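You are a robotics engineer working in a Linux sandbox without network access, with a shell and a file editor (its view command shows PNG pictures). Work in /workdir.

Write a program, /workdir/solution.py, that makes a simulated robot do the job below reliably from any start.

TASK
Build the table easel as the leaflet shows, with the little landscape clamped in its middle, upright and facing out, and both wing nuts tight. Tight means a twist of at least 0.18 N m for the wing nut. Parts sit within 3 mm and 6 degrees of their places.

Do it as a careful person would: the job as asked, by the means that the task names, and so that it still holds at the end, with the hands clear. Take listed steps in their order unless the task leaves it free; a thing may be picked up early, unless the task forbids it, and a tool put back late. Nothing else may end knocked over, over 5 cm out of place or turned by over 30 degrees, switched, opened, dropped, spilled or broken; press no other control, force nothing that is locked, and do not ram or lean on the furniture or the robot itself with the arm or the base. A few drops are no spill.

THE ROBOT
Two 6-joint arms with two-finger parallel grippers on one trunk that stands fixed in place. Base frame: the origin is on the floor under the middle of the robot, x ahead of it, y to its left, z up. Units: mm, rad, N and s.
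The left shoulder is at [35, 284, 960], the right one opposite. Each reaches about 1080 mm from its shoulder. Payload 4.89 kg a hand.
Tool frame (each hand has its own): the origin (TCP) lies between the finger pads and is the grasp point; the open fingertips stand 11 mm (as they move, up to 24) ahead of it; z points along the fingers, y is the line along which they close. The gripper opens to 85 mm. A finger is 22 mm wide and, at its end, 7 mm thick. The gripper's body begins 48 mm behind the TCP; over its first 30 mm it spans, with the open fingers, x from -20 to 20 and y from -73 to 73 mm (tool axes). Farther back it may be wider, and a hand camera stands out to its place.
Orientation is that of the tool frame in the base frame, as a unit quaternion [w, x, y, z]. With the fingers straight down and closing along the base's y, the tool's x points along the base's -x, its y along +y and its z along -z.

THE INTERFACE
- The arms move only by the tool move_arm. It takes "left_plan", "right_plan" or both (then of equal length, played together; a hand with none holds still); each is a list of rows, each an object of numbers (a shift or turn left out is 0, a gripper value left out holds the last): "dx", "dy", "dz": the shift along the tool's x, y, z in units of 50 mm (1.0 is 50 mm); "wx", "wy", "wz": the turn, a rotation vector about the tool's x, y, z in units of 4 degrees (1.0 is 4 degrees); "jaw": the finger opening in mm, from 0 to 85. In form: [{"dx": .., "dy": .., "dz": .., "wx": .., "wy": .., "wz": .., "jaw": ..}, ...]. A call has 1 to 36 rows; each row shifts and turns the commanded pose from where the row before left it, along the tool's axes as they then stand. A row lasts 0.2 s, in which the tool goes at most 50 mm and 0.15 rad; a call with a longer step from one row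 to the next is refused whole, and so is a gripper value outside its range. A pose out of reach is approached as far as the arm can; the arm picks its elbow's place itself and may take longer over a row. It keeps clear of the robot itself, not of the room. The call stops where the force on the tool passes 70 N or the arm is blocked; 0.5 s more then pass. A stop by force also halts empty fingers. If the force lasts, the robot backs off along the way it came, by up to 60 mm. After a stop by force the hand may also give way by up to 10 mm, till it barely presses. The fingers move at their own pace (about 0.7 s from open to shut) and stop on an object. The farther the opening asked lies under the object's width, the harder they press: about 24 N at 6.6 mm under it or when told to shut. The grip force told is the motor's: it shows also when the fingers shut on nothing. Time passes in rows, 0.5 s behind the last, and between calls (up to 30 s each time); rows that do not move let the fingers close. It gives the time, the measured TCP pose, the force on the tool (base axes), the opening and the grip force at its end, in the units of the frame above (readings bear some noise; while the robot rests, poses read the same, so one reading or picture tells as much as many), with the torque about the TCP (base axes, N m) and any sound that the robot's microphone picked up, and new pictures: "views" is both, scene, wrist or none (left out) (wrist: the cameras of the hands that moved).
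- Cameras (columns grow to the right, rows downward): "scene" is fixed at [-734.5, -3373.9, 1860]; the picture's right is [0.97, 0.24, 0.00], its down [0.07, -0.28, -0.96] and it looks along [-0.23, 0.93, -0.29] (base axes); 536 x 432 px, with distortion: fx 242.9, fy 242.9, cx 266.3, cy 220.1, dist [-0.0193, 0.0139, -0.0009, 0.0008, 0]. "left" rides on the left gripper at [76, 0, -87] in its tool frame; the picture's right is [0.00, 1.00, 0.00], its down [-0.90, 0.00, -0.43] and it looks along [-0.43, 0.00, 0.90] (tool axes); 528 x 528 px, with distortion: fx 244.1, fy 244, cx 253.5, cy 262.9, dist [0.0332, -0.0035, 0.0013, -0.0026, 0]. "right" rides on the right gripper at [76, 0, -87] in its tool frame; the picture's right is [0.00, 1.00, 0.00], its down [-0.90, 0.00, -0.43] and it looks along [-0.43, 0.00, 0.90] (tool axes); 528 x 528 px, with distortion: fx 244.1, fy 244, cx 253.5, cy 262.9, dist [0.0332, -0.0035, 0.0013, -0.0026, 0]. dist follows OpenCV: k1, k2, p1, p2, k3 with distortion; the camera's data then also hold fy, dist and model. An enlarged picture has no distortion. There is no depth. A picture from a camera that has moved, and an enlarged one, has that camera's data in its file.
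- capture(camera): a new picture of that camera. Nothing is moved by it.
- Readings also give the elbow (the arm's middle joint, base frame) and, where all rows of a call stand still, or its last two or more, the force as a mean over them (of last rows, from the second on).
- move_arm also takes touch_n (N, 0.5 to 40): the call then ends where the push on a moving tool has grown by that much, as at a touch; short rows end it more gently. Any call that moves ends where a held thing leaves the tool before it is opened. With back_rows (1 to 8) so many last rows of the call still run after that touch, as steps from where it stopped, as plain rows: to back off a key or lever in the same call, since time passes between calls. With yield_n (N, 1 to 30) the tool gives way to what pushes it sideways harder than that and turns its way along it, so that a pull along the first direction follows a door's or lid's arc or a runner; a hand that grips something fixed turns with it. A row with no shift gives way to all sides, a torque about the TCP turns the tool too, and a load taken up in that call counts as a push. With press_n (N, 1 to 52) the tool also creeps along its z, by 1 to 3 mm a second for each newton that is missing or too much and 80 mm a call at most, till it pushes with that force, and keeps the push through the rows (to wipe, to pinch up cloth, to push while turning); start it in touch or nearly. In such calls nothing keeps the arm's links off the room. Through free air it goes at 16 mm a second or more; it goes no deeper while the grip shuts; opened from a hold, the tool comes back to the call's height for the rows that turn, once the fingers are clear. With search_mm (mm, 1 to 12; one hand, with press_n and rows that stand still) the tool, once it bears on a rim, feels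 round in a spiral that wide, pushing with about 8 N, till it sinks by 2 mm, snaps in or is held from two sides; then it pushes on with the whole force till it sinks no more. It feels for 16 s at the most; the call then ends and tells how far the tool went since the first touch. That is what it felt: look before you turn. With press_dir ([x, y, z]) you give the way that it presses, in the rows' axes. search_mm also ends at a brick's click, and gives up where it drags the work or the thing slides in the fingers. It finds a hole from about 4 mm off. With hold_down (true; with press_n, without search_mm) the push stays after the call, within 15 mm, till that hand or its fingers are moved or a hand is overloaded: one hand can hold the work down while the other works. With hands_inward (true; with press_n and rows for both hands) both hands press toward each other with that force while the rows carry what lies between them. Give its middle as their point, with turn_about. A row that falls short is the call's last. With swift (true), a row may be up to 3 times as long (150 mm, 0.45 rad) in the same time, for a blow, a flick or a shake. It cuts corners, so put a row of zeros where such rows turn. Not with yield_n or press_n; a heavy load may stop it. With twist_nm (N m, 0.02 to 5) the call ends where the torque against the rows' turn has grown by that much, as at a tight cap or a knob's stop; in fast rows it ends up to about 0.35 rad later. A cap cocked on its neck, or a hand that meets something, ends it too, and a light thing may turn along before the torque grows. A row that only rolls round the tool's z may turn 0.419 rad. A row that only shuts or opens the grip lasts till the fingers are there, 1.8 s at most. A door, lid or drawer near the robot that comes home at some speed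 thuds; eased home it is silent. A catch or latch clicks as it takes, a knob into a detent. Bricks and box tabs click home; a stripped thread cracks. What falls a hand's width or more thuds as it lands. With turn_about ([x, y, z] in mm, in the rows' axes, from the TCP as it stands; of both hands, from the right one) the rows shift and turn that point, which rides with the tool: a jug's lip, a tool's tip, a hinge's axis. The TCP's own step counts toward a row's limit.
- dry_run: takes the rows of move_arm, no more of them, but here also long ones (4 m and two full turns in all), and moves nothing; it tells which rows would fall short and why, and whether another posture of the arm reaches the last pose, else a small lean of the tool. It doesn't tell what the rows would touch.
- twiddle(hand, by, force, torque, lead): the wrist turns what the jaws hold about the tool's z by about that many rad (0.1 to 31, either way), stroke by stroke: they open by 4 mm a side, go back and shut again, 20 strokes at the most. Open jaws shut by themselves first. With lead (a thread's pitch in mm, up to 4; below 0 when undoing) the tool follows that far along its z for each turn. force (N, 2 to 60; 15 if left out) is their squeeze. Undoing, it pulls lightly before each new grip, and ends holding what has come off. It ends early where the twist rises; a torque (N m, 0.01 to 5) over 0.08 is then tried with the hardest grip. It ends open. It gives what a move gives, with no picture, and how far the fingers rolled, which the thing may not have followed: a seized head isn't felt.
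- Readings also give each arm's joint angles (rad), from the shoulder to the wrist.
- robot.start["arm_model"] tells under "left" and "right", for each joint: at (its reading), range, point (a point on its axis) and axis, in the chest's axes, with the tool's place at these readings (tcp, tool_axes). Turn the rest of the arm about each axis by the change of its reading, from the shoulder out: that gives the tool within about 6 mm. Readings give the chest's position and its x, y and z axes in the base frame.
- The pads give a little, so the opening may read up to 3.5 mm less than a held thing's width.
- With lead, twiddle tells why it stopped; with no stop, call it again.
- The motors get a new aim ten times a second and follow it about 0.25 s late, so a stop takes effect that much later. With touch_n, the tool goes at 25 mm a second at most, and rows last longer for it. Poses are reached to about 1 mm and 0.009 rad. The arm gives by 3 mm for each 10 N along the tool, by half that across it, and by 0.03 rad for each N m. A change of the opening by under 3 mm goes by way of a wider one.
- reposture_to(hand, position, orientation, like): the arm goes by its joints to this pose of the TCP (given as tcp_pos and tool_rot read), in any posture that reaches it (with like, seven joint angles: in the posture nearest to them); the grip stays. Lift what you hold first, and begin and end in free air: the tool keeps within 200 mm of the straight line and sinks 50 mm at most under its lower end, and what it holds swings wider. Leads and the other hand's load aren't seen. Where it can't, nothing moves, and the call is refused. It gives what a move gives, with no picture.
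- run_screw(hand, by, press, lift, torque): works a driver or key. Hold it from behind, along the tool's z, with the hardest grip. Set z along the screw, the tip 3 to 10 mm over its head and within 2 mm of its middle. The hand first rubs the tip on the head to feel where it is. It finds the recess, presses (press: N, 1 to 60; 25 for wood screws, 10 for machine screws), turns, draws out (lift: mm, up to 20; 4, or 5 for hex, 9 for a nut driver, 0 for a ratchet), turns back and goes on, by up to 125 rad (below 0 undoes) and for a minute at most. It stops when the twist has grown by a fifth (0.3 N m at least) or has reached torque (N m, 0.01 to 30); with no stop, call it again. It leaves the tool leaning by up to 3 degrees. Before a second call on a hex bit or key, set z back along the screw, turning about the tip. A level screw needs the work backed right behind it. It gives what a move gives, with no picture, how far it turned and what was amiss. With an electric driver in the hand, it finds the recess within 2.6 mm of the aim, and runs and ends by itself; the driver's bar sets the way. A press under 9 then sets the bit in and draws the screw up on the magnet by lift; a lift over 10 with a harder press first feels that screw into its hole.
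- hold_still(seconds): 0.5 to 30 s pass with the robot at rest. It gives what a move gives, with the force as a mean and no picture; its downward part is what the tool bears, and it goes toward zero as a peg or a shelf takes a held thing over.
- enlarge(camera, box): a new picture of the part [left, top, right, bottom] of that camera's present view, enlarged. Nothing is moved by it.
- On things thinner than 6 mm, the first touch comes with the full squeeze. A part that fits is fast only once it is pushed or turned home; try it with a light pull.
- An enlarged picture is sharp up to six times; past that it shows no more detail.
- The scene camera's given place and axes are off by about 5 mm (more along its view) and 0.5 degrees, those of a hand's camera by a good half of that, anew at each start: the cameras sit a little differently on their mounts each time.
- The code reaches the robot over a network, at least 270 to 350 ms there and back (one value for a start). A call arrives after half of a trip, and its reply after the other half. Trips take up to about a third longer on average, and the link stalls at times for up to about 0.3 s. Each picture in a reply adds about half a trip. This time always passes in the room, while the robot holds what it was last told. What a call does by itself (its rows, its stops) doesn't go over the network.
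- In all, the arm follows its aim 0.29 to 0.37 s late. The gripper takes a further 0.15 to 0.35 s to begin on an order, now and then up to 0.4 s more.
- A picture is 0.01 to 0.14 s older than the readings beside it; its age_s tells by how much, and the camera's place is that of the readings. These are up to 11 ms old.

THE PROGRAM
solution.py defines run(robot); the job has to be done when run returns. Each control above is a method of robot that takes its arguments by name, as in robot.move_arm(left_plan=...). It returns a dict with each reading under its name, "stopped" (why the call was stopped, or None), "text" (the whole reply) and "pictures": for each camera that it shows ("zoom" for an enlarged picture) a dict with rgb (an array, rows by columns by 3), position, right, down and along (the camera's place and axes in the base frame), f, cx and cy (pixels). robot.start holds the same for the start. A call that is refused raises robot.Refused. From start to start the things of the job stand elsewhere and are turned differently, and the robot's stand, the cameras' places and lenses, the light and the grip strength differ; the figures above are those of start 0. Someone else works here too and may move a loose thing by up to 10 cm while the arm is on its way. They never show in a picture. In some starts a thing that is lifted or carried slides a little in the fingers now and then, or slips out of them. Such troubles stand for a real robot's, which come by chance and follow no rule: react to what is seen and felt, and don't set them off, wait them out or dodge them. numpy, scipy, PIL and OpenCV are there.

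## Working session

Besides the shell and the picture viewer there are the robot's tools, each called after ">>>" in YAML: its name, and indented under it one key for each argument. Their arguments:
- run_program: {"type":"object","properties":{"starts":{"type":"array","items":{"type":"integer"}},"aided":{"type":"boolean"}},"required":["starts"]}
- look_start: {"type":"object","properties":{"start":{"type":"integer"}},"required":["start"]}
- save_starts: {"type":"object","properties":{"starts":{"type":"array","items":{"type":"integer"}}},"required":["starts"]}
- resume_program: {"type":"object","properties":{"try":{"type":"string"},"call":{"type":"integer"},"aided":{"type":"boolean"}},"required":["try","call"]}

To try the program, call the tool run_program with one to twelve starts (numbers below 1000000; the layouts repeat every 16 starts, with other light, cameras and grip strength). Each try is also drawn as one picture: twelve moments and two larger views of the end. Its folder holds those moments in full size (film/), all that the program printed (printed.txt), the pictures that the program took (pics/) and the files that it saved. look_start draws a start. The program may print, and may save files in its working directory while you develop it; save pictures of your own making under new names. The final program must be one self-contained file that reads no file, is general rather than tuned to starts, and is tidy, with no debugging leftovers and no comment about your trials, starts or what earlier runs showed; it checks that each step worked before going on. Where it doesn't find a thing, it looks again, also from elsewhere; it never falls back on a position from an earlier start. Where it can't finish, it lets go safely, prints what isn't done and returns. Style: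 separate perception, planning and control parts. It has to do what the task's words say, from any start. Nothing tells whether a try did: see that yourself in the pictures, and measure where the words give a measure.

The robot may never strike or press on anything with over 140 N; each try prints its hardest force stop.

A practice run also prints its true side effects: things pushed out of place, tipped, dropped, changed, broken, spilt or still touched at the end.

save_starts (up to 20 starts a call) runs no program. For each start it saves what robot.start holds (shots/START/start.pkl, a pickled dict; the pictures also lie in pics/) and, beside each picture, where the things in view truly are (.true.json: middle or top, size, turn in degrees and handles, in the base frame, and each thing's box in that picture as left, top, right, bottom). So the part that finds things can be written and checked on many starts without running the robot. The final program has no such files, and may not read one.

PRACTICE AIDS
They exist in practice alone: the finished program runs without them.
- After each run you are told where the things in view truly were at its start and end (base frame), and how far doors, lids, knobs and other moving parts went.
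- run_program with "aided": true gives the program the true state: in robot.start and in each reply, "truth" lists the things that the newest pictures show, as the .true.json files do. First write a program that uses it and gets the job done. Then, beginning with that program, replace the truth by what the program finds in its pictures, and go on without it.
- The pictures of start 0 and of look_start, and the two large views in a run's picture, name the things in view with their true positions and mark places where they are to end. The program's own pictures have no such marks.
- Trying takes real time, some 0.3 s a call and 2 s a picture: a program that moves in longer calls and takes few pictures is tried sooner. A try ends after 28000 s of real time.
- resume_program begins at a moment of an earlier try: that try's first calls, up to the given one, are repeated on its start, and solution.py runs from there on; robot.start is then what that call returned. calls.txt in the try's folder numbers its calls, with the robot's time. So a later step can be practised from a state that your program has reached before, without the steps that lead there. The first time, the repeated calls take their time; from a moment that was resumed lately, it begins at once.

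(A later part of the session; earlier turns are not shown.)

```bash
cd /workdir; ls; wc -l src/*.py; cat mk.sh; ls dev; diff -rq src src_050
```

```text
__pycache__
data
dev
lg.sh
mk.sh
pics
runs
shots
solution.py
solution_035.py
solution_044.py
src
src_033
src_034
src_040
src_044
src_045
src_050
start0
truth_tab.py
   184 src/a_geometry.py
   214 src/b_kit.py
   262 src/c_vision.py
   222 src/d_detect.py
   317 src/d_scene.py
   295 src/e_planning.py
   369 src/f_grips.py
   190 src/g_control.py
   309 src/h_looking.py
    96 src/i_nuts.py
   282 src/j_job.py
  2740 total
#!/bin/bash
# usage: mk.sh '{cfg json}'  -> dev build;  mk.sh final
cd /workdir
if [ "$1" = final ]; then cat src/*.py > solution.py; else echo "${1:-{\}}" > dev/cfg.json; cat src/*.py dev/hook.py > solution.py; fi
python3 -m pyflakes solution.py 2>/dev/null | head; python3 -m py_compile solution.py
base.py
c1.py
c2.py
cfg.json
cnt.py
d1.py
d2.py
d3.py
d4.py
d5.py
d6.py
e1.py
e10.py
e11.py
e12.py
e13.py
e14.py
e15.py
e2.py
e3.py
e4.py
e5.py
e6.py
e7.py
e8.py
e9.py
hook.py
kin0.py
lib.py
m1.py
m2.py
m2lib.py
m3.py
m4.py
measure.py
mont.py
n1.py
n2.py
ortho_dbg.py
p1.py
p2.py
p3.py
p4.py
p5.py
p6.py
p7.py
p8.py
pv.py
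q1.py
q2.py
q3.py
q4.py
q5.py
q6.py
q7.py
q8.py
r1.py
r2.py
r3.py
r4.py
r5.py
r6.py
s1.py
s2.py
s3.py
s4.py
s5.py
s6.py
s7.py
s8.py
s_leaf.py
shapes_dev.py
smoke.py
sub.py
t1.py
t2.py
t3.py
t4.py
tip.py
v1.py
w1.py
w2.py
x.py
Files src/d_detect.py and src_050/d_detect.py differ
Files src/d_scene.py and src_050/d_scene.py differ
Files src/e_planning.py and src_050/e_planning.py differ
Files src/f_grips.py and src_050/f_grips.py differ
Files src/h_looking.py and src_050/h_looking.py differ
Files src/j_job.py and src_050/j_job.py differ
```

```bash
cd /workdir; cat src/a_geometry.py src/b_kit.py
```

```text
import collections
import functools
import itertools
import math

import cv2
import numpy as np
from numpy.linalg import inv
from scipy import ndimage
from scipy.spatial import ConvexHull, cKDTree
from scipy.spatial.transform import Rotation

# ======================================================================================
# Geometry. Poses are 4 x 4 matrices, lengths are in mm, angles in degrees unless noted.
# ======================================================================================

UP = np.array([0.0, 0.0, 1.0])
DEG = math.pi / 180


def shift(x=0.0, y=0.0, z=0.0):
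    pose = np.eye(4)
    pose[:3, 3] = x, y, z
    return pose


def raised(pose, height):
    return shift(z=height) @ pose


def twist_pose(twist):
    """Pose from a shift (mm) and a rotation vector (rad)."""
    pose = shift(*twist[:3])
    pose[:3, :3] = cv2.Rodrigues(np.asarray(twist[3:], float))[0]
    return pose


def pose_twist(pose):
    return np.r_[pose[:3, 3], Rotation.from_matrix(pose[:3, :3]).as_rotvec()]


def turn(axis, degrees):
    twist = np.zeros(6)
    twist[3 + "xyz".index(axis)] = degrees * DEG
    return twist_pose(twist)


def apply(pose, points):
    return np.asarray(points, float) @ pose[:3, :3].T + pose[:3, 3]


def pose_from_axes(axes, origin):
    """Pose with these (slightly rounded) x, y and z axes."""
    u, _, vt = np.linalg.svd(np.array(axes, float).T)
    pose = shift(*origin)
    pose[:3, :3] = u @ vt
    return pose


def unit(v):
    return v / np.maximum(np.linalg.norm(v, axis=-1, keepdims=True), 1e-9)


def heading(pose):
    return math.atan2(pose[1, 0], pose[0, 0]) / DEG


def lean(pose):
    """Angle between the pose's z axis and the vertical."""
    return math.acos(np.clip(pose[2, 2], -1, 1)) / DEG


def pose_slant(tool):
    """Angle between the fingers and straight down."""
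    return 180 - lean(tool)


def first(pair):
    return pair[0]


def gap_between(a, b):
    """Distance and angle between two poses."""
    twist = pose_twist(inv(a) @ b)
    return np.linalg.norm(twist[:3]), np.linalg.norm(twist[3:]) / DEG


def spread_out(points, count, worth=1.0):
    """The indices of some points that lie far apart, with a bias toward those of more worth."""
    chosen, apart = [], np.full(len(points), 1e4)
    while len(chosen) < min(count, len(points)):
        chosen.append(np.argmax(apart * worth))
        apart = np.minimum(apart, np.linalg.norm(points - points[chosen[-1]], axis=1))
    return chosen


def box_corners(xs, ys, zs):
    return np.array(list(itertools.product(xs, ys, zs)), float)


def circle(centre, radius, count=16):
    a = (np.arange(count) + 0.5) * 2 * math.pi / count
    return np.c_[np.cos(a), np.sin(a), 0 * a] * radius + centre


class Solid:
    """A convex body, as the planes n . x + d <= 0."""

    def __init__(self, corners):
        self.corners = np.asarray(corners, float)
        self.planes = np.unique(ConvexHull(self.corners).equations.round(6), axis=0)

    def clearance(self, points):
        """A lower bound of each point's distance; below zero inside."""
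        return (points @ self.planes[:, :3].T + self.planes[:, 3]).max(axis=-1)

    def hides(self, points, eye, margin):
        """Which lines of sight pass through the body, grown by the margin."""
        at_point = points @ self.planes[:, :3].T + self.planes[:, 3] - margin
        at_eye = self.planes[:, :3] @ eye + self.planes[:, 3] - margin
        with np.errstate(divide="ignore", invalid="ignore"):
            crossing = at_point / (at_point - at_eye)
        enter = np.where(at_point > 0, np.where(at_eye > 0, 2.0, crossing), 0.0).max(axis=1)
        leave = np.where((at_point <= 0) & (at_eye > 0), crossing, 1.0).min(axis=1)
        return enter < leave


class Shape:
    """A thing's convex solids, and the edges and round outlines that show in pictures."""

    def __init__(self, spacing=3.0):
        self.spacing = spacing
        self.solids, self.rods = [], []
        self.points, self.tangents = np.zeros((0, 3)), np.zeros((0, 3))
        self.weights = np.zeros(0)
        self.corners = self.low = self.high = None

    def solid(self, corners):
        self.solids.append(Solid(corners))
        self.corners = np.vstack([solid.corners for solid in self.solids])
        self.low, self.high = self.corners.min(axis=0), self.corners.max(axis=0)

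    def line(self, a, b, weight=1.0, spacing=None):
        a, b = np.array(a, float), np.array(b, float)
        count = max(1, round(np.linalg.norm(b - a) / (spacing or self.spacing)))
        along = (np.arange(count)[:, None] + 1) / (count + 1)
        self.points = np.vstack([self.points, a + along * (b - a)])
        self.tangents = np.vstack([self.tangents, np.tile(unit(b - a), (count, 1))])
        self.weights = np.r_[self.weights, np.full(count, weight)]

    def loop(self, corners, weight=1.0, spacing=None):
        for a, b in zip(corners, np.roll(corners, -1, axis=0)):
            self.line(a, b, weight, spacing)

    def tube(self, first, second, weight=1.0):
        """The edges of a prism or frustum between two like polygons."""
        self.loop(first, weight)
        self.loop(second, weight)
        for a, b in zip(first, second):
            self.line(a, b, weight)

    def rod(self, a, b, radius, count):
        """The outline of a cylinder, which depends on where it is seen from."""
        a, b = np.array(a, float), np.array(b, float)
        along = (np.arange(count)[:, None] + 0.5) / count
        self.rods.append((a + along * (b - a), unit(b - a), radius))

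    def outline(self, eye):
        """Edge points, tangents and weights that the shape itself leaves in view."""
        points, tangents, weights = [self.points], [self.tangents], [self.weights]
        for centres, axis, radius in self.rods:
            side = unit(np.cross(axis, centres - eye)) * radius
            points += [centres + side, centres - side]
            tangents.append(np.tile(axis, (2 * len(centres), 1)))
            weights.append(np.ones(2 * len(centres)))
        points, tangents, weights = map(np.concatenate, (points, tangents, weights))
        seen = ~self.hides(points, eye, -0.3)
        return points[seen], tangents[seen], weights[seen]

    def hides(self, points, eye, margin):
        hidden = np.zeros(len(points), bool)
        for solid in self.solids:
            hidden |= solid.hides(points, eye, margin)
        return hidden


# ======================================================================================
# The kit. Each part's frame has x along its length, y to the easel's back, z up and its
# origin under its middle. Seats are the parts' places in the frame of the base.
# ======================================================================================

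POST_X = 55.0            # mortises, holes and studs lie this far from the middle
BASE_TOP = 42.0
MORTISE_FLOOR = 6.0
SHOULDER = 245.0         # heights along an upright, from its foot
STUD_TIP = 267.0
PIN_TOP = 55.5
LEDGE_HOLE_Y, LEDGE_TOP, GROOVE_FLOOR = 8.5, 30.0, 16.0
LIP = (-26.4, -19.8)
CLAMP_HOLE_Y, CLAMP_GROOVE, CLAMP_TOP = 10.5, 7.0, 24.0
CANVAS_Y, CANVAS_TOP, CANVAS_LENGTH, CANVAS_DEPTH = -19.6, 130.0, 180.0, 16.0
HOLDER_FLOOR, HOLDER_TOP = 6.0, 20.0
RAIL_TOP = 14.0
HUB = 15.0
WINGSPAN = 39.0
THREAD_PITCH = 1.0


def rectangle(x, y, z, length, width):
    return np.array([[x + i * length / 2, y + j * width / 2, z] for i, j in ((-1, -1), (1, -1), (1, 1), (-1, 1))])


def section(profile, x):
    return np.array([[x, y, z] for y, z in profile], float)


def block_shape(length, width, height, across=3.0):
    """A block whose edges across its width have a spacing of their own."""
    shape = Shape()
    low, high = rectangle(0, 0, 0.3, length, width), rectangle(0, 0, height, length, width)
    for k in range(4):
        shape.line(low[k], high[k])
        for face in low, high:
            shape.line(face[k - 1], face[k], spacing=None if k % 2 else across)
    shape.solid(np.vstack([low, high]))
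    return shape


def base_shape():
    shape = Shape()
    profile = [(-89.8, 1.0), (-89.8, 16.2), (-35.6, 41.6), (35.6, 41.6), (89.8, 16.2), (89.8, 1.0)]
    for side in (-1, 1):
        inner, outer = section(profile, side * 78.3), section(profile, side * 103.9)
        shape.solid(np.vstack([inner, outer]))
        shape.loop(inner)
        shape.loop(outer)
        for corner in (0, 1, 4, 5):
            shape.line(inner[corner], outer[corner])
        shape.loop(rectangle(side * POST_X, 0, BASE_TOP, 20.6, 14.5), spacing=1.5)
        for z in (1.0, BASE_TOP):
            shape.line((-78, side * 20, z), (78, side * 20, z))
    shape.solid(box_corners((-78.3, 78.3), (-20, 20), (1.0, BASE_TOP)))
    return shape


def upright_shape():
    shape = Shape(4.0)
    foot, neck = rectangle(0, 0, 0, 20, 13.9), rectangle(0, 0, SHOULDER - 8.2, 20, 13.9)
    top = rectangle(0, 0, SHOULDER - 0.2, 14.5, 8.7)
    shape.loop(foot, spacing=1.2)
    shape.loop(top, spacing=1.2)
    for low, middle, high in zip(foot, neck, top):
        shape.line(low, middle)
        shape.line(middle, high, spacing=1.2)
    shape.solid(np.vstack([foot, neck, top]))
    shape.rod((0, 0, SHOULDER + 1), (0, 0, STUD_TIP - 1.5), 2.85, 14)
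    shape.loop(circle((0, 0, STUD_TIP - 0.3), 2.4, 12))
    shape.solid(np.vstack([circle((0, 0, z), 2.7, 8) for z in (SHOULDER, STUD_TIP - 0.5)]))
    for side in (-1, 1):
        shape.rod((side * 10.5, 0, PIN_TOP - 3), (side * 15, 0, PIN_TOP - 3), 2.95, 5)
    return shape


def grooved_shape(length, height, groove, floor, hole_y):
    """A bar with two holes and a groove, which opens upward if its floor is the higher half's."""
    shape = Shape()
    rim, back = (height, 0.5) if floor > height / 2 else (0.5, height)
    front, rear = groove
    profile = [(-26.4, back), (-26.4, rim), (front, rim), (front, floor),
               (rear, floor), (rear, rim), (26.4, rim), (26.4, back)]
    ends = (-length / 2, length / 2)
    shape.tube(section(profile, ends[0]), section(profile, ends[1]))
    for ys, z in (((-26.4, front), rim), ((-26.4, 26.4), floor), ((rear, 26.4), rim)):
        shape.solid(box_corners(ends, ys, (back, z)))
    for side, z in itertools.product((-1, 1), (0.5, height)):
        shape.loop(rectangle(side * POST_X, hole_y, z, 21.4, 15.0), spacing=1.5)
    return shape


def rail_shape():
    shape = block_shape(149.7, 23.8, RAIL_TOP)
    for side, z in itertools.product((-1, 1), (0.3, RAIL_TOP)):
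        shape.loop(circle((side * POST_X, 0, z), 4.2))
    return shape


def stud_shape():
    """What shows of an upright above the rail, about the point where it comes out."""
    shape, tip = Shape(), STUD_TIP - SHOULDER - RAIL_TOP
    shape.rod((0, 0, 0.5), (0, 0, tip - 1.5), 2.9, 10)
    shape.loop(circle((0, 0, tip), 1.95, 24))
    shape.loop(circle((0, 0, tip - 1.0), 2.9, 24), 0.6)
    shape.solid(np.vstack([circle((0, 0, z), 1.9, 8) for z in (0.0, tip - 0.5)]))
    return shape


def nut_shape():
    shape = Shape(1.5)
    shape.solid(np.vstack([circle((0, 0, z), 7.45) for z in (0.5, 10.8)]))
    shape.rod((0, 0, 1), (0, 0, 10), 7.45, 5)
    for z, radius, count in ((0.7, 7.45, 20), (10.8, 7.2, 20), (10.8, 3.45, 12)):
        shape.loop(circle((0, 0, z), radius, count))
    wing = [(7.2, 4.2), (12.0, 5.7), (19.4, 13.0), (17.6, 18.9), (12.1, 18.9), (4.9, 10.8)]
    for side in (-1, 1):
        faces = [np.array([[side * x, y, z] for x, z in wing]) for y in (-1.6, 1.6)]
        shape.solid(np.vstack(faces))
        for face, k in itertools.product(faces, range(5)):
            shape.line(face[k], face[k + 1])
        for k in (2, 3, 4):
            shape.line(faces[0][k], faces[1][k])
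    return shape


def holder_shape():
    shape = Shape()
    for side in (-1, 1):
        low, high = (rectangle(0, side * 17.5, z, 90, 17) for z in (0.5, HOLDER_TOP))
        shape.tube(low, high)
        shape.solid(np.vstack([low, high]))
    return shape


def leaflet_shape():
    shape = Shape(8.0)
    profile = [(-95, 0), (46, 265), (96, 0)]
    left, right = section(profile, -210), section(profile, 210)
    shape.solid(np.vstack([left, right]))
    shape.loop([left[0], right[0], right[1], left[1]])
    return shape


SHAPES = {
    "base": base_shape(),
    "upright": upright_shape(),
    "ledge": grooved_shape(199.8, LEDGE_TOP, (LIP[1], -2.4), GROOVE_FLOOR, LEDGE_HOLE_Y),
    "canvas": block_shape(179.4, 15.9, CANVAS_TOP - 0.5, 1.2),
    "clamp": grooved_shape(149.8, CLAMP_TOP, (-18.5, 0.3), CLAMP_GROOVE, CLAMP_HOLE_Y),
    "rail": rail_shape(),
    "stud": stud_shape(),
    "nut": nut_shape(),
    "holder": holder_shape(),
    "leaflet": leaflet_shape(),
}

LEDGE_Z = MORTISE_FLOOR + PIN_TOP
CANVAS_Z = LEDGE_Z + GROOVE_FLOOR
RAIL_Z = MORTISE_FLOOR + SHOULDER
STUD_Z = MORTISE_FLOOR + STUD_TIP
SEATS = {
    "upright": [shift(side * POST_X, 0, MORTISE_FLOOR) for side in (-1, 1)],
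    "ledge": [shift(0, -LEDGE_HOLE_Y, LEDGE_Z)],
    "canvas": [shift(0, CANVAS_Y, CANVAS_Z)],
    "clamp": [shift(0, -CLAMP_HOLE_Y, CANVAS_Z + CANVAS_TOP - CLAMP_GROOVE)],
    "rail": [shift(0, 0, RAIL_Z)],
    "nut": [shift(side * POST_X, 0, RAIL_Z + RAIL_TOP) for side in (-1, 1)],
}


def resting(kind, turned):
    """The pose in which a part, turned so, rests on the table about a point under its middle."""
    corners = apply(turned, SHAPES[kind].corners)
    return shift(*-(corners.min(axis=0) + corners.max(axis=0))[:2] / 2, -corners[:, 2].min()) @ turned


def bar_rests(kind, rolls):
    """A bar rolled over by these angles, and standing on either end."""
    return [resting(kind, turned) for turned in [turn("x", roll) for roll in rolls] + [turn("y", 90), turn("y", -90)]]


# How each thing may rest on the table: as it should, and toppled.
RESTS = {kind: [np.eye(4)] for kind in SHAPES}
RESTS["upright"] = [shift(0, SHOULDER / 2, 7) @ turn("x", 90)]
RESTS["canvas"] += [shift(z=HOLDER_FLOOR), shift(z=HOLDER_TOP)]
TOPPLED = collections.defaultdict(list, {
    "ledge": bar_rests("ledge", (180, 90, -90)),
    "canvas": bar_rests("canvas", (180, 90, -90)),
    "clamp": bar_rests("clamp", (180, 90, -90)),
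    "rail": bar_rests("rail", (90,)),
    "nut": [resting("nut", turn("x", tilt) @ turn("z", roll)) for tilt, roll in ((90, 16.5), (90, -16.5), (126, 0))],
})
ONE_SIDED = ("upright", "ledge", "canvas", "clamp")


def nearest_rest(kind, pose):
    return max(RESTS[kind] + TOPPLED[kind], key=lambda rest: rest[2, :3] @ pose[2, :3])


def is_propped(kind, pose):
    """Whether a part in this pose has one end clearly off the table."""
    tilt = lean(pose @ inv(nearest_rest(kind, pose)))
    return tilt * DEG * np.ptp(SHAPES[kind].corners, axis=0).max() > 7.0


def settled(kind, pose, table=0.0):
    """The pose in which a part comes to rest on the table when it is let go in this one."""
    rest = nearest_rest(kind, pose)
    frame = pose @ inv(rest)
    return shift(*frame[:2, 3], table) @ turn("z", heading(frame)) @ rest
```

```bash
cd /workdir; cat src/e_planning.py
```

```text
# ======================================================================================
# Planning, part 1: the arms' kinematics, clearances and routes.
# ======================================================================================

POINTING_DOWN = np.diag([1.0, -1.0, -1.0, 1.0])


def chain(a, b, count, radius):
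    """Spheres (x, y, z, radius) from a to b, for one pair of points or a batch of them."""
    a, b = np.asarray(a, float), np.asarray(b, float)
    centres = np.stack([a + (b - a) * k for k in np.linspace(0, 1, count)], axis=-2)
    return np.concatenate([centres, np.full(centres.shape[:-1] + (1,), float(radius))], axis=-1)


@functools.lru_cache(maxsize=64)
def hand_spheres(opening):
    """The gripper and its camera as spheres in the tool frame."""
    tip, pad = fingertip_reach(opening), opening / 2
    spheres = [chain((0, 0, -120), (0, 0, -180), 4, 41), chain((0, -20, -67), (0, 20, -67), 3, 21),
               chain((0, -20, -90), (0, 20, -90), 3, 26), chain((-46, 0, -95), (-46, 0, -110), 2, 17),
               chain((82, 0, -100), (82, 0, -100), 1, 22), chain((45, 0, -117), (62, 0, -109), 2, 11)]
    for side in (-1, 1):
        spheres.append(chain((-7.5, side * (pad + 3.5), tip - 3.7), (7.5, side * (pad + 3.5), tip - 3.7), 4, 3.7))
        for x in (-1, 1):
            spheres += [chain((5 * x, side * (pad + 7), tip - 15), (5 * x, side * (pad + 7), tip - 35), 3, 7),
                        chain((6 * x, side * (pad + 23), tip - 47), (6 * x, side * 58, tip - 98), 5, 10),
                        chain((11 * x, side * (pad + 9), tip - 45), (11 * x, side * 15, -75), 3, 9)]
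    return np.vstack(spheres)


@functools.lru_cache(maxsize=None)
def shape_spheres(shape):
    """Points all over a part, as spheres of no size."""
    points = np.vstack([shape.corners, shape.points])
    _, picked = np.unique(np.rint(points / 14), axis=0, return_index=True)
    return np.c_[points[picked], np.zeros(len(picked))]


def carried(poses, spheres):
    """Spheres given in a moving frame, at each of its poses."""
    centres = np.einsum("nij,kj->nki", poses[:, :3, :3], spheres[:, :3]) + poses[:, None, :3, 3]
    return np.concatenate([centres, np.broadcast_to(spheres[:, 3:], centres.shape[:2] + (1,))], axis=2)


def sphere_gaps(a, b):
    """For each step, the least gap between two sets of spheres."""
    p, q = a[..., :3], b[..., :3].swapaxes(1, 2)
    squares = (p * p).sum(axis=2, keepdims=True) + (q * q).sum(axis=1, keepdims=True) - 2 * p @ q
    return ((np.sqrt(np.abs(squares)) - b[:, None, :, 3]).min(axis=2) - a[..., 3]).min(axis=1)


class Kinematics:
    """One six-joint arm, in the posture with its elbow up and its wrist outward."""

    def __init__(self, model, chest):
        points, axes = np.array(model["point"]) + chest, np.array(model["axis"])
        across = axes[1]
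        self.foot, self.side = points[0], np.sign(axes[0][2])
        self.upper = np.linalg.norm(np.cross(points[3] - points[1], across))
        self.fore = np.linalg.norm(np.cross(points[4] - points[3], across))
        self.offset = abs((points[5] - points[0]) @ across)
        self.link = abs((points[6] - points[5]) @ axes[5])
        self.hand = abs((np.array(model["tcp"]) + chest - points[5]) @ axes[6])
        self.limits = np.delete(np.array(model["range"]), 2, axis=0) + (0.04, -0.04)
        self.limits[2] = 0.22, 2.76
        self.limits[4] = 0.45, 2.48

    def forward(self, joints):
        """Tool poses and the spheres of the links, for a batch of joint angles."""
        q = np.atleast_2d(joints).T[:, :, None]
        out = np.hstack([np.cos(q[0]), np.sin(self.side * q[0]), 0 * q[0]])
        inward = self.side * np.cross(UP, out)
        elbow = self.foot + self.upper * (np.sin(q[1]) * out + np.cos(q[1]) * UP)
        start = elbow + self.fore * (np.sin(q[1] + q[2]) * out + np.cos(q[1] + q[2]) * UP)
        pitch = q[1] + q[2] - q[3]
        link = np.cos(pitch) * out - np.sin(pitch) * UP
        z = -(np.cos(pitch) * UP + np.sin(pitch) * out) * np.sin(q[4]) + inward * np.cos(q[4])
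        x = -link * np.cos(q[5]) - np.cross(z, link) * np.sin(self.side * q[5])
        second = start + self.offset * inward
        third = second + self.link * link
        poses = np.tile(np.eye(4), (len(z), 1, 1))
        poses[:, :3] = np.stack([x, np.cross(z, x), z, third + self.hand * z], axis=2)
        foot = self.foot + 0 * out
        trunk = np.hstack([chain(foot - 130 * UP, foot, 3, 68),
                           chain(foot + 138 * inward, elbow + 138 * inward, 7, 60),
                           chain(elbow, elbow + 70 * inward, 2, 62)])
        wrist = np.hstack([chain(start - 15 * inward, second, 4, 46), chain(second - 20 * link, third, 4, 46),
                           chain(third - 20 * z, third + 35 * z, 2, 45)])
        return poses, trunk, chain(elbow, start, 9, 46), wrist

    def tool(self, joints):
        return self.forward(joints)[0][0]

    def spheres(self, joints):
        """The whole arm, roughly, with its hand and camera."""
        poses, *links = self.forward(joints)
        hand = np.vstack([chain((0, 0, -20), (0, 0, -140), 3, 70), (82, 0, -100, 25)])
        return np.vstack([link[0] for link in links] + [carried(poses, hand)[0]])

    def solve(self, pose):
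        """The joint angles for a tool pose, or None where it is out of reach."""
        x, z = pose[:3, 0], pose[:3, 2]
        third = pose[:3, 3] - self.hand * z - self.foot
        radius = math.hypot(third[0], third[1])
        if radius < self.offset + 25:
            return None
        bearing = math.atan2(third[1], third[0]) - self.side * math.asin(self.offset / radius)
        out = np.array([math.cos(bearing), math.sin(bearing), 0.0])
        swing = math.acos(np.clip(self.side * (out[0] * z[1] - out[1] * z[0]), -1, 1))
        pitch = math.atan2(-z @ out, -z[2])
        link = math.cos(pitch) * out - math.sin(pitch) * UP
        ahead, high = (third - self.link * link) @ out, (third - self.link * link)[2]
        bend = (ahead ** 2 + high ** 2 - self.upper ** 2 - self.fore ** 2) / (2 * self.upper * self.fore)
        if abs(bend) > 1:
            return None
        elbow = math.acos(bend)
        shoulder = math.atan2(ahead, high) - math.atan2(self.fore * math.sin(elbow), self.upper + self.fore * bend)
        roll = self.side * math.atan2(pose[:3, 1] @ link, -x @ link)
        joints = np.array([self.side * bearing, shoulder, elbow, shoulder + elbow - pitch, swing, roll])
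        return joints if ((joints >= self.limits[:, 0]) & (joints <= self.limits[:, 1])).all() else None

    def trace(self, poses):
        """Joint angles for a row of close tool poses, as far as the arm can follow them."""
        joints = []
        for pose in poses:
            solved = self.solve(pose)
            if solved is None or joints and np.abs(solved - joints[-1]).max() > 0.5:
                break
            joints.append(solved)
        return np.array(joints)


def between(a, b, step, angle):
    """Poses from a to b, both included, at most a step (mm) and an angle (degrees) apart."""
    twist = pose_twist(inv(a) @ b)
    count = max(1, math.ceil(np.linalg.norm(twist[:3]) / step), math.ceil(np.linalg.norm(twist[3:]) / DEG / angle))
    return [a @ twist_pose(twist * k / count) for k in range(count + 1)]


def through(poses, step, angle):
    """Poses along straight moves through these poses."""
    return poses[:1] + [pose for a, b in zip(poses, poses[1:]) for pose in between(a, b, step, angle)[1:]]


class Planner:
    """Clearances and routes for one arm, among the things of the scene and the other arm."""

    STAND = Solid(box_corners((-140, 160), (-530, 530), (745, 797)))
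    MAST = chain((-40, 0, 820), (-40, 0, 1560), 12, 60)
    MARGIN = 22.0
    FOLDED = (-0.2, 1.6, 1.4, math.pi / 2)
    PARKED = np.array([-0.5, -0.3, 1.1, 0.8, math.pi / 2, 0.0])
    SWEEP = np.array([1, 1, 0.6, 0.5, 0.4, 0.2])    # about how far the hand goes with each joint, in m

    def __init__(self, hand, other, scene):
        self.hand, self.other, self.scene = hand, other, scene
        self.arm = hand.arm
        self.bumps = np.zeros((0, 6))    # joint angles at which the arm has met something unknown

    def own_spheres(self, jaw=None):
        """The hand as it is, with its load, and as it will be once its fingers have gone to this opening."""
        hand = self.hand
        spheres = [hand_spheres(opening) for opening in {round(hand.opening), round(jaw or hand.opening)}]
        if hand.load:
            spheres.append(carried(hand.held[None], shape_spheres(hand.load.shape))[0])
        return np.vstack(spheres)

    def clearance(self, joints, spheres, ignore=(), other_aside=False):
        """The least gap at each set of joint angles, with these spheres (tool frame) for the hand."""
        poses, trunk, forearm, wrist = self.arm.forward(joints)
        hand = carried(poses, spheres)
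        moving = np.hstack([hand, wrist, forearm])
        whole = np.hstack([moving, trunk[:, 3:]])
        other = self.other.arm.spheres(self.PARKED if other_aside else self.other.joints)
        reach = (np.linalg.norm(moving[..., :2] - self.arm.foot[:2], axis=2) + moving[..., 3]).max(axis=1)
        from_bumps = np.abs(np.atleast_2d(joints)[:, None] - self.bumps) @ self.SWEEP * 1000
        return np.min([self.scene.gaps(moving, ignore).min(axis=1),
                       from_bumps.min(axis=1, initial=math.inf) - 150,
                       (self.scene.elbowroom if self.scene.wall is None else math.inf) - reach,
                       (self.STAND.clearance(moving[..., :3]) - moving[..., 3]).min(axis=1) - 8,
                       (self.STAND.clearance(forearm[..., :3]) - forearm[..., 3]).min(axis=1) - 36,
                       sphere_gaps(whole, self.MAST[None]),
                       sphere_gaps(whole, other[None]) - 35,
                       sphere_gaps(hand, np.hstack([trunk, forearm[:, :-1]])) - 30,
                       sphere_gaps(wrist, trunk) - 20], axis=0)

    def lowest(self, joints, opening):
        """The height of the lowest point of the hand and wrist."""
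        poses, _, _, wrist = self.arm.forward(joints)
        spheres = np.hstack([carried(poses, hand_spheres(opening)), wrist])
        return (spheres[..., 2] - spheres[..., 3]).min()

    def exits(self, pose, room):
        """Ways out from a tool pose that close in on nothing, as (length, joint angles), shortest first.

        They lead back along the fingers or not, then up, and inward too where the reach demands it.
        """
        inward = unit((self.arm.foot - pose[:3, 3]) * (1, 1, 0))
        exits = {}
        for back, share in itertools.product((0, 72), (0.0, 0.3, 0.8)):
            corner = pose @ shift(z=-back)
            path = [pose @ shift(z=-step) for step in range(0, back, 12)]
            path += [shift(*(height * (UP + share * inward))) @ corner for height in range(0, 372, 12)]
            joints = self.arm.trace(path)
            if len(joints):
                gaps = room(joints)
                clear = np.logical_and.accumulate(gaps >= min(gaps[0] - 2.0, self.MARGIN)).sum()
                for steps in (0, 4, 9, 15, 22, 30):
                    if back // 12 + steps < clear:
                        exits.setdefault(back + 12 * steps, joints[:back // 12 + steps + 1])
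        return sorted(exits.items(), key=first)

    def route(self, goal, jaw=None):
        """Joint angles along a clear way from where the arm is to a tool pose, or None."""
        room = functools.partial(self.clearance, spheres=self.own_spheres(jaw))
        starts = self.exits(self.hand.aim, room) or [(0, self.hand.joints[None])]
        ends = self.exits(goal, room)
        if not ends or room(ends[0][1][0])[0] < -2.0:
            return None
        for (_, out), (_, back) in sorted(itertools.product(starts, ends), key=lambda pair: pair[0][0] + pair[1][0]):
            way = self.extended(out, back[-1], room)
            if way is not None:
                return np.vstack([way, back[-2::-1]])
        return self.detour([way for _, way in starts], [way for _, way in ends], room)

    def extended(self, way, joints, room):
        """A way, led on to these joint angles, or None if that is not passable."""
        link = np.linspace(way[-1], joints, 2 + int(np.abs((joints - way[-1]) * self.SWEEP).max() / 0.02))
        return np.vstack([way[:-1], link]) if self.passable(link, room) else None

    def detour(self, starts, ends, room):
        """A route by way of scattered postures, the nearest first: ways grow from both ends till two meet."""
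        random = np.random.default_rng(0)
        a, b = starts[0][0], ends[0][0]
        folded = np.r_[(a[0] + b[0]) / 2, self.FOLDED, (a[5] + b[5]) / 2]
        stops = random.dirichlet((0.6, 0.6, 0.6), 700) @ np.array([a, b, folded]) + random.normal(0, 0.25, (700, 6))
        stops = np.clip(stops, *self.arm.limits.T)
        level = self.arm.forward(np.vstack([a, b, stops]))[0][:, 2, 2]
        stops = stops[level[2:] < level[:2].max() + 0.2]
        stops = stops[room(stops) > self.MARGIN + 10]
        for stop in sorted(stops, key=lambda stop: self.apart(a, stop) + self.apart(stop, b))[::2]:
            grown = []
            for ways in starts, ends:
                nearest = sorted(ways, key=lambda way: self.apart(way[-1], stop))[:2]
                longer = (self.extended(way, stop, room) for way in nearest)
                way = next((way for way in longer if way is not None), None)
                if way is not None:
                    ways.append(way)
                    grown.append(way)
            if len(grown) == 2:
                return self.shortened(np.vstack([grown[0], grown[1][-2::-1]]), room)
        return None

    def shortened(self, way, room):
        """A way with its needless bends cut off."""
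        for share in (0.1, 0.25, 0.4, 0.55):
            start = int(share * len(way))
            for end in range(int(0.9 * len(way)), start + 4, -max(3, len(way) // 8)):
                cut = self.extended(way[:start + 1], way[end], room)
                if cut is not None:
                    way = np.vstack([cut, way[end + 1:]])
                    break
        return way

    def passable(self, joints, room):
        """Whether a way keeps the margin. Near its ends it may have less, but must not close in."""
        points = self.arm.forward(joints)[0][:, :3, 3]
        needed = np.full(len(joints), self.MARGIN)
        for point, gap in zip(points[[0, -1]], room(joints[[0, -1]])):
            needed = np.minimum(needed, gap - 2.0 + 0.15 * np.maximum(np.linalg.norm(points - point, axis=1) - 40, 0))
        return all((room(joints[k::4]) >= needed[k::4]).all() for k in (0, 2, 1, 3) if k < len(joints))

    def view_pose(self, target, bearing, slant, distance):
        """A tool pose whose camera sees the target from this bearing, slanted from the vertical."""
        frame = turn("z", bearing) @ POINTING_DOWN @ turn("y", -max(0.0, slant - 20))
        way = apply(turn("z", bearing) @ turn("y", slant), UP)
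        return shift(*(target + distance * way - apply(frame, self.hand.mount.camera[:3, 3]))) @ frame

    def view_poses(self, target, distances, slants, bearings=range(0, 360, 30)):
        """The clear ones of these view poses, as (tool pose, joint angles)."""
        poses = [self.view_pose(target, *spot) for spot in itertools.product(bearings, slants, distances)]
        solved = [(pose, q) for pose, q in ((pose, self.arm.solve(pose)) for pose in poses) if q is not None]
        if not solved:
            return []
        gaps = self.clearance([q for _, q in solved], self.own_spheres(), other_aside=True)
        return [pair for pair, gap in zip(solved, gaps) if gap > self.MARGIN]

    def apart(self, a, b):
        """A measure of how far the arm has to move between two sets of joint angles."""
        return float(np.abs(a - b) @ self.SWEEP)

    def travel(self, joints):
        return self.apart(self.hand.joints, joints)
```

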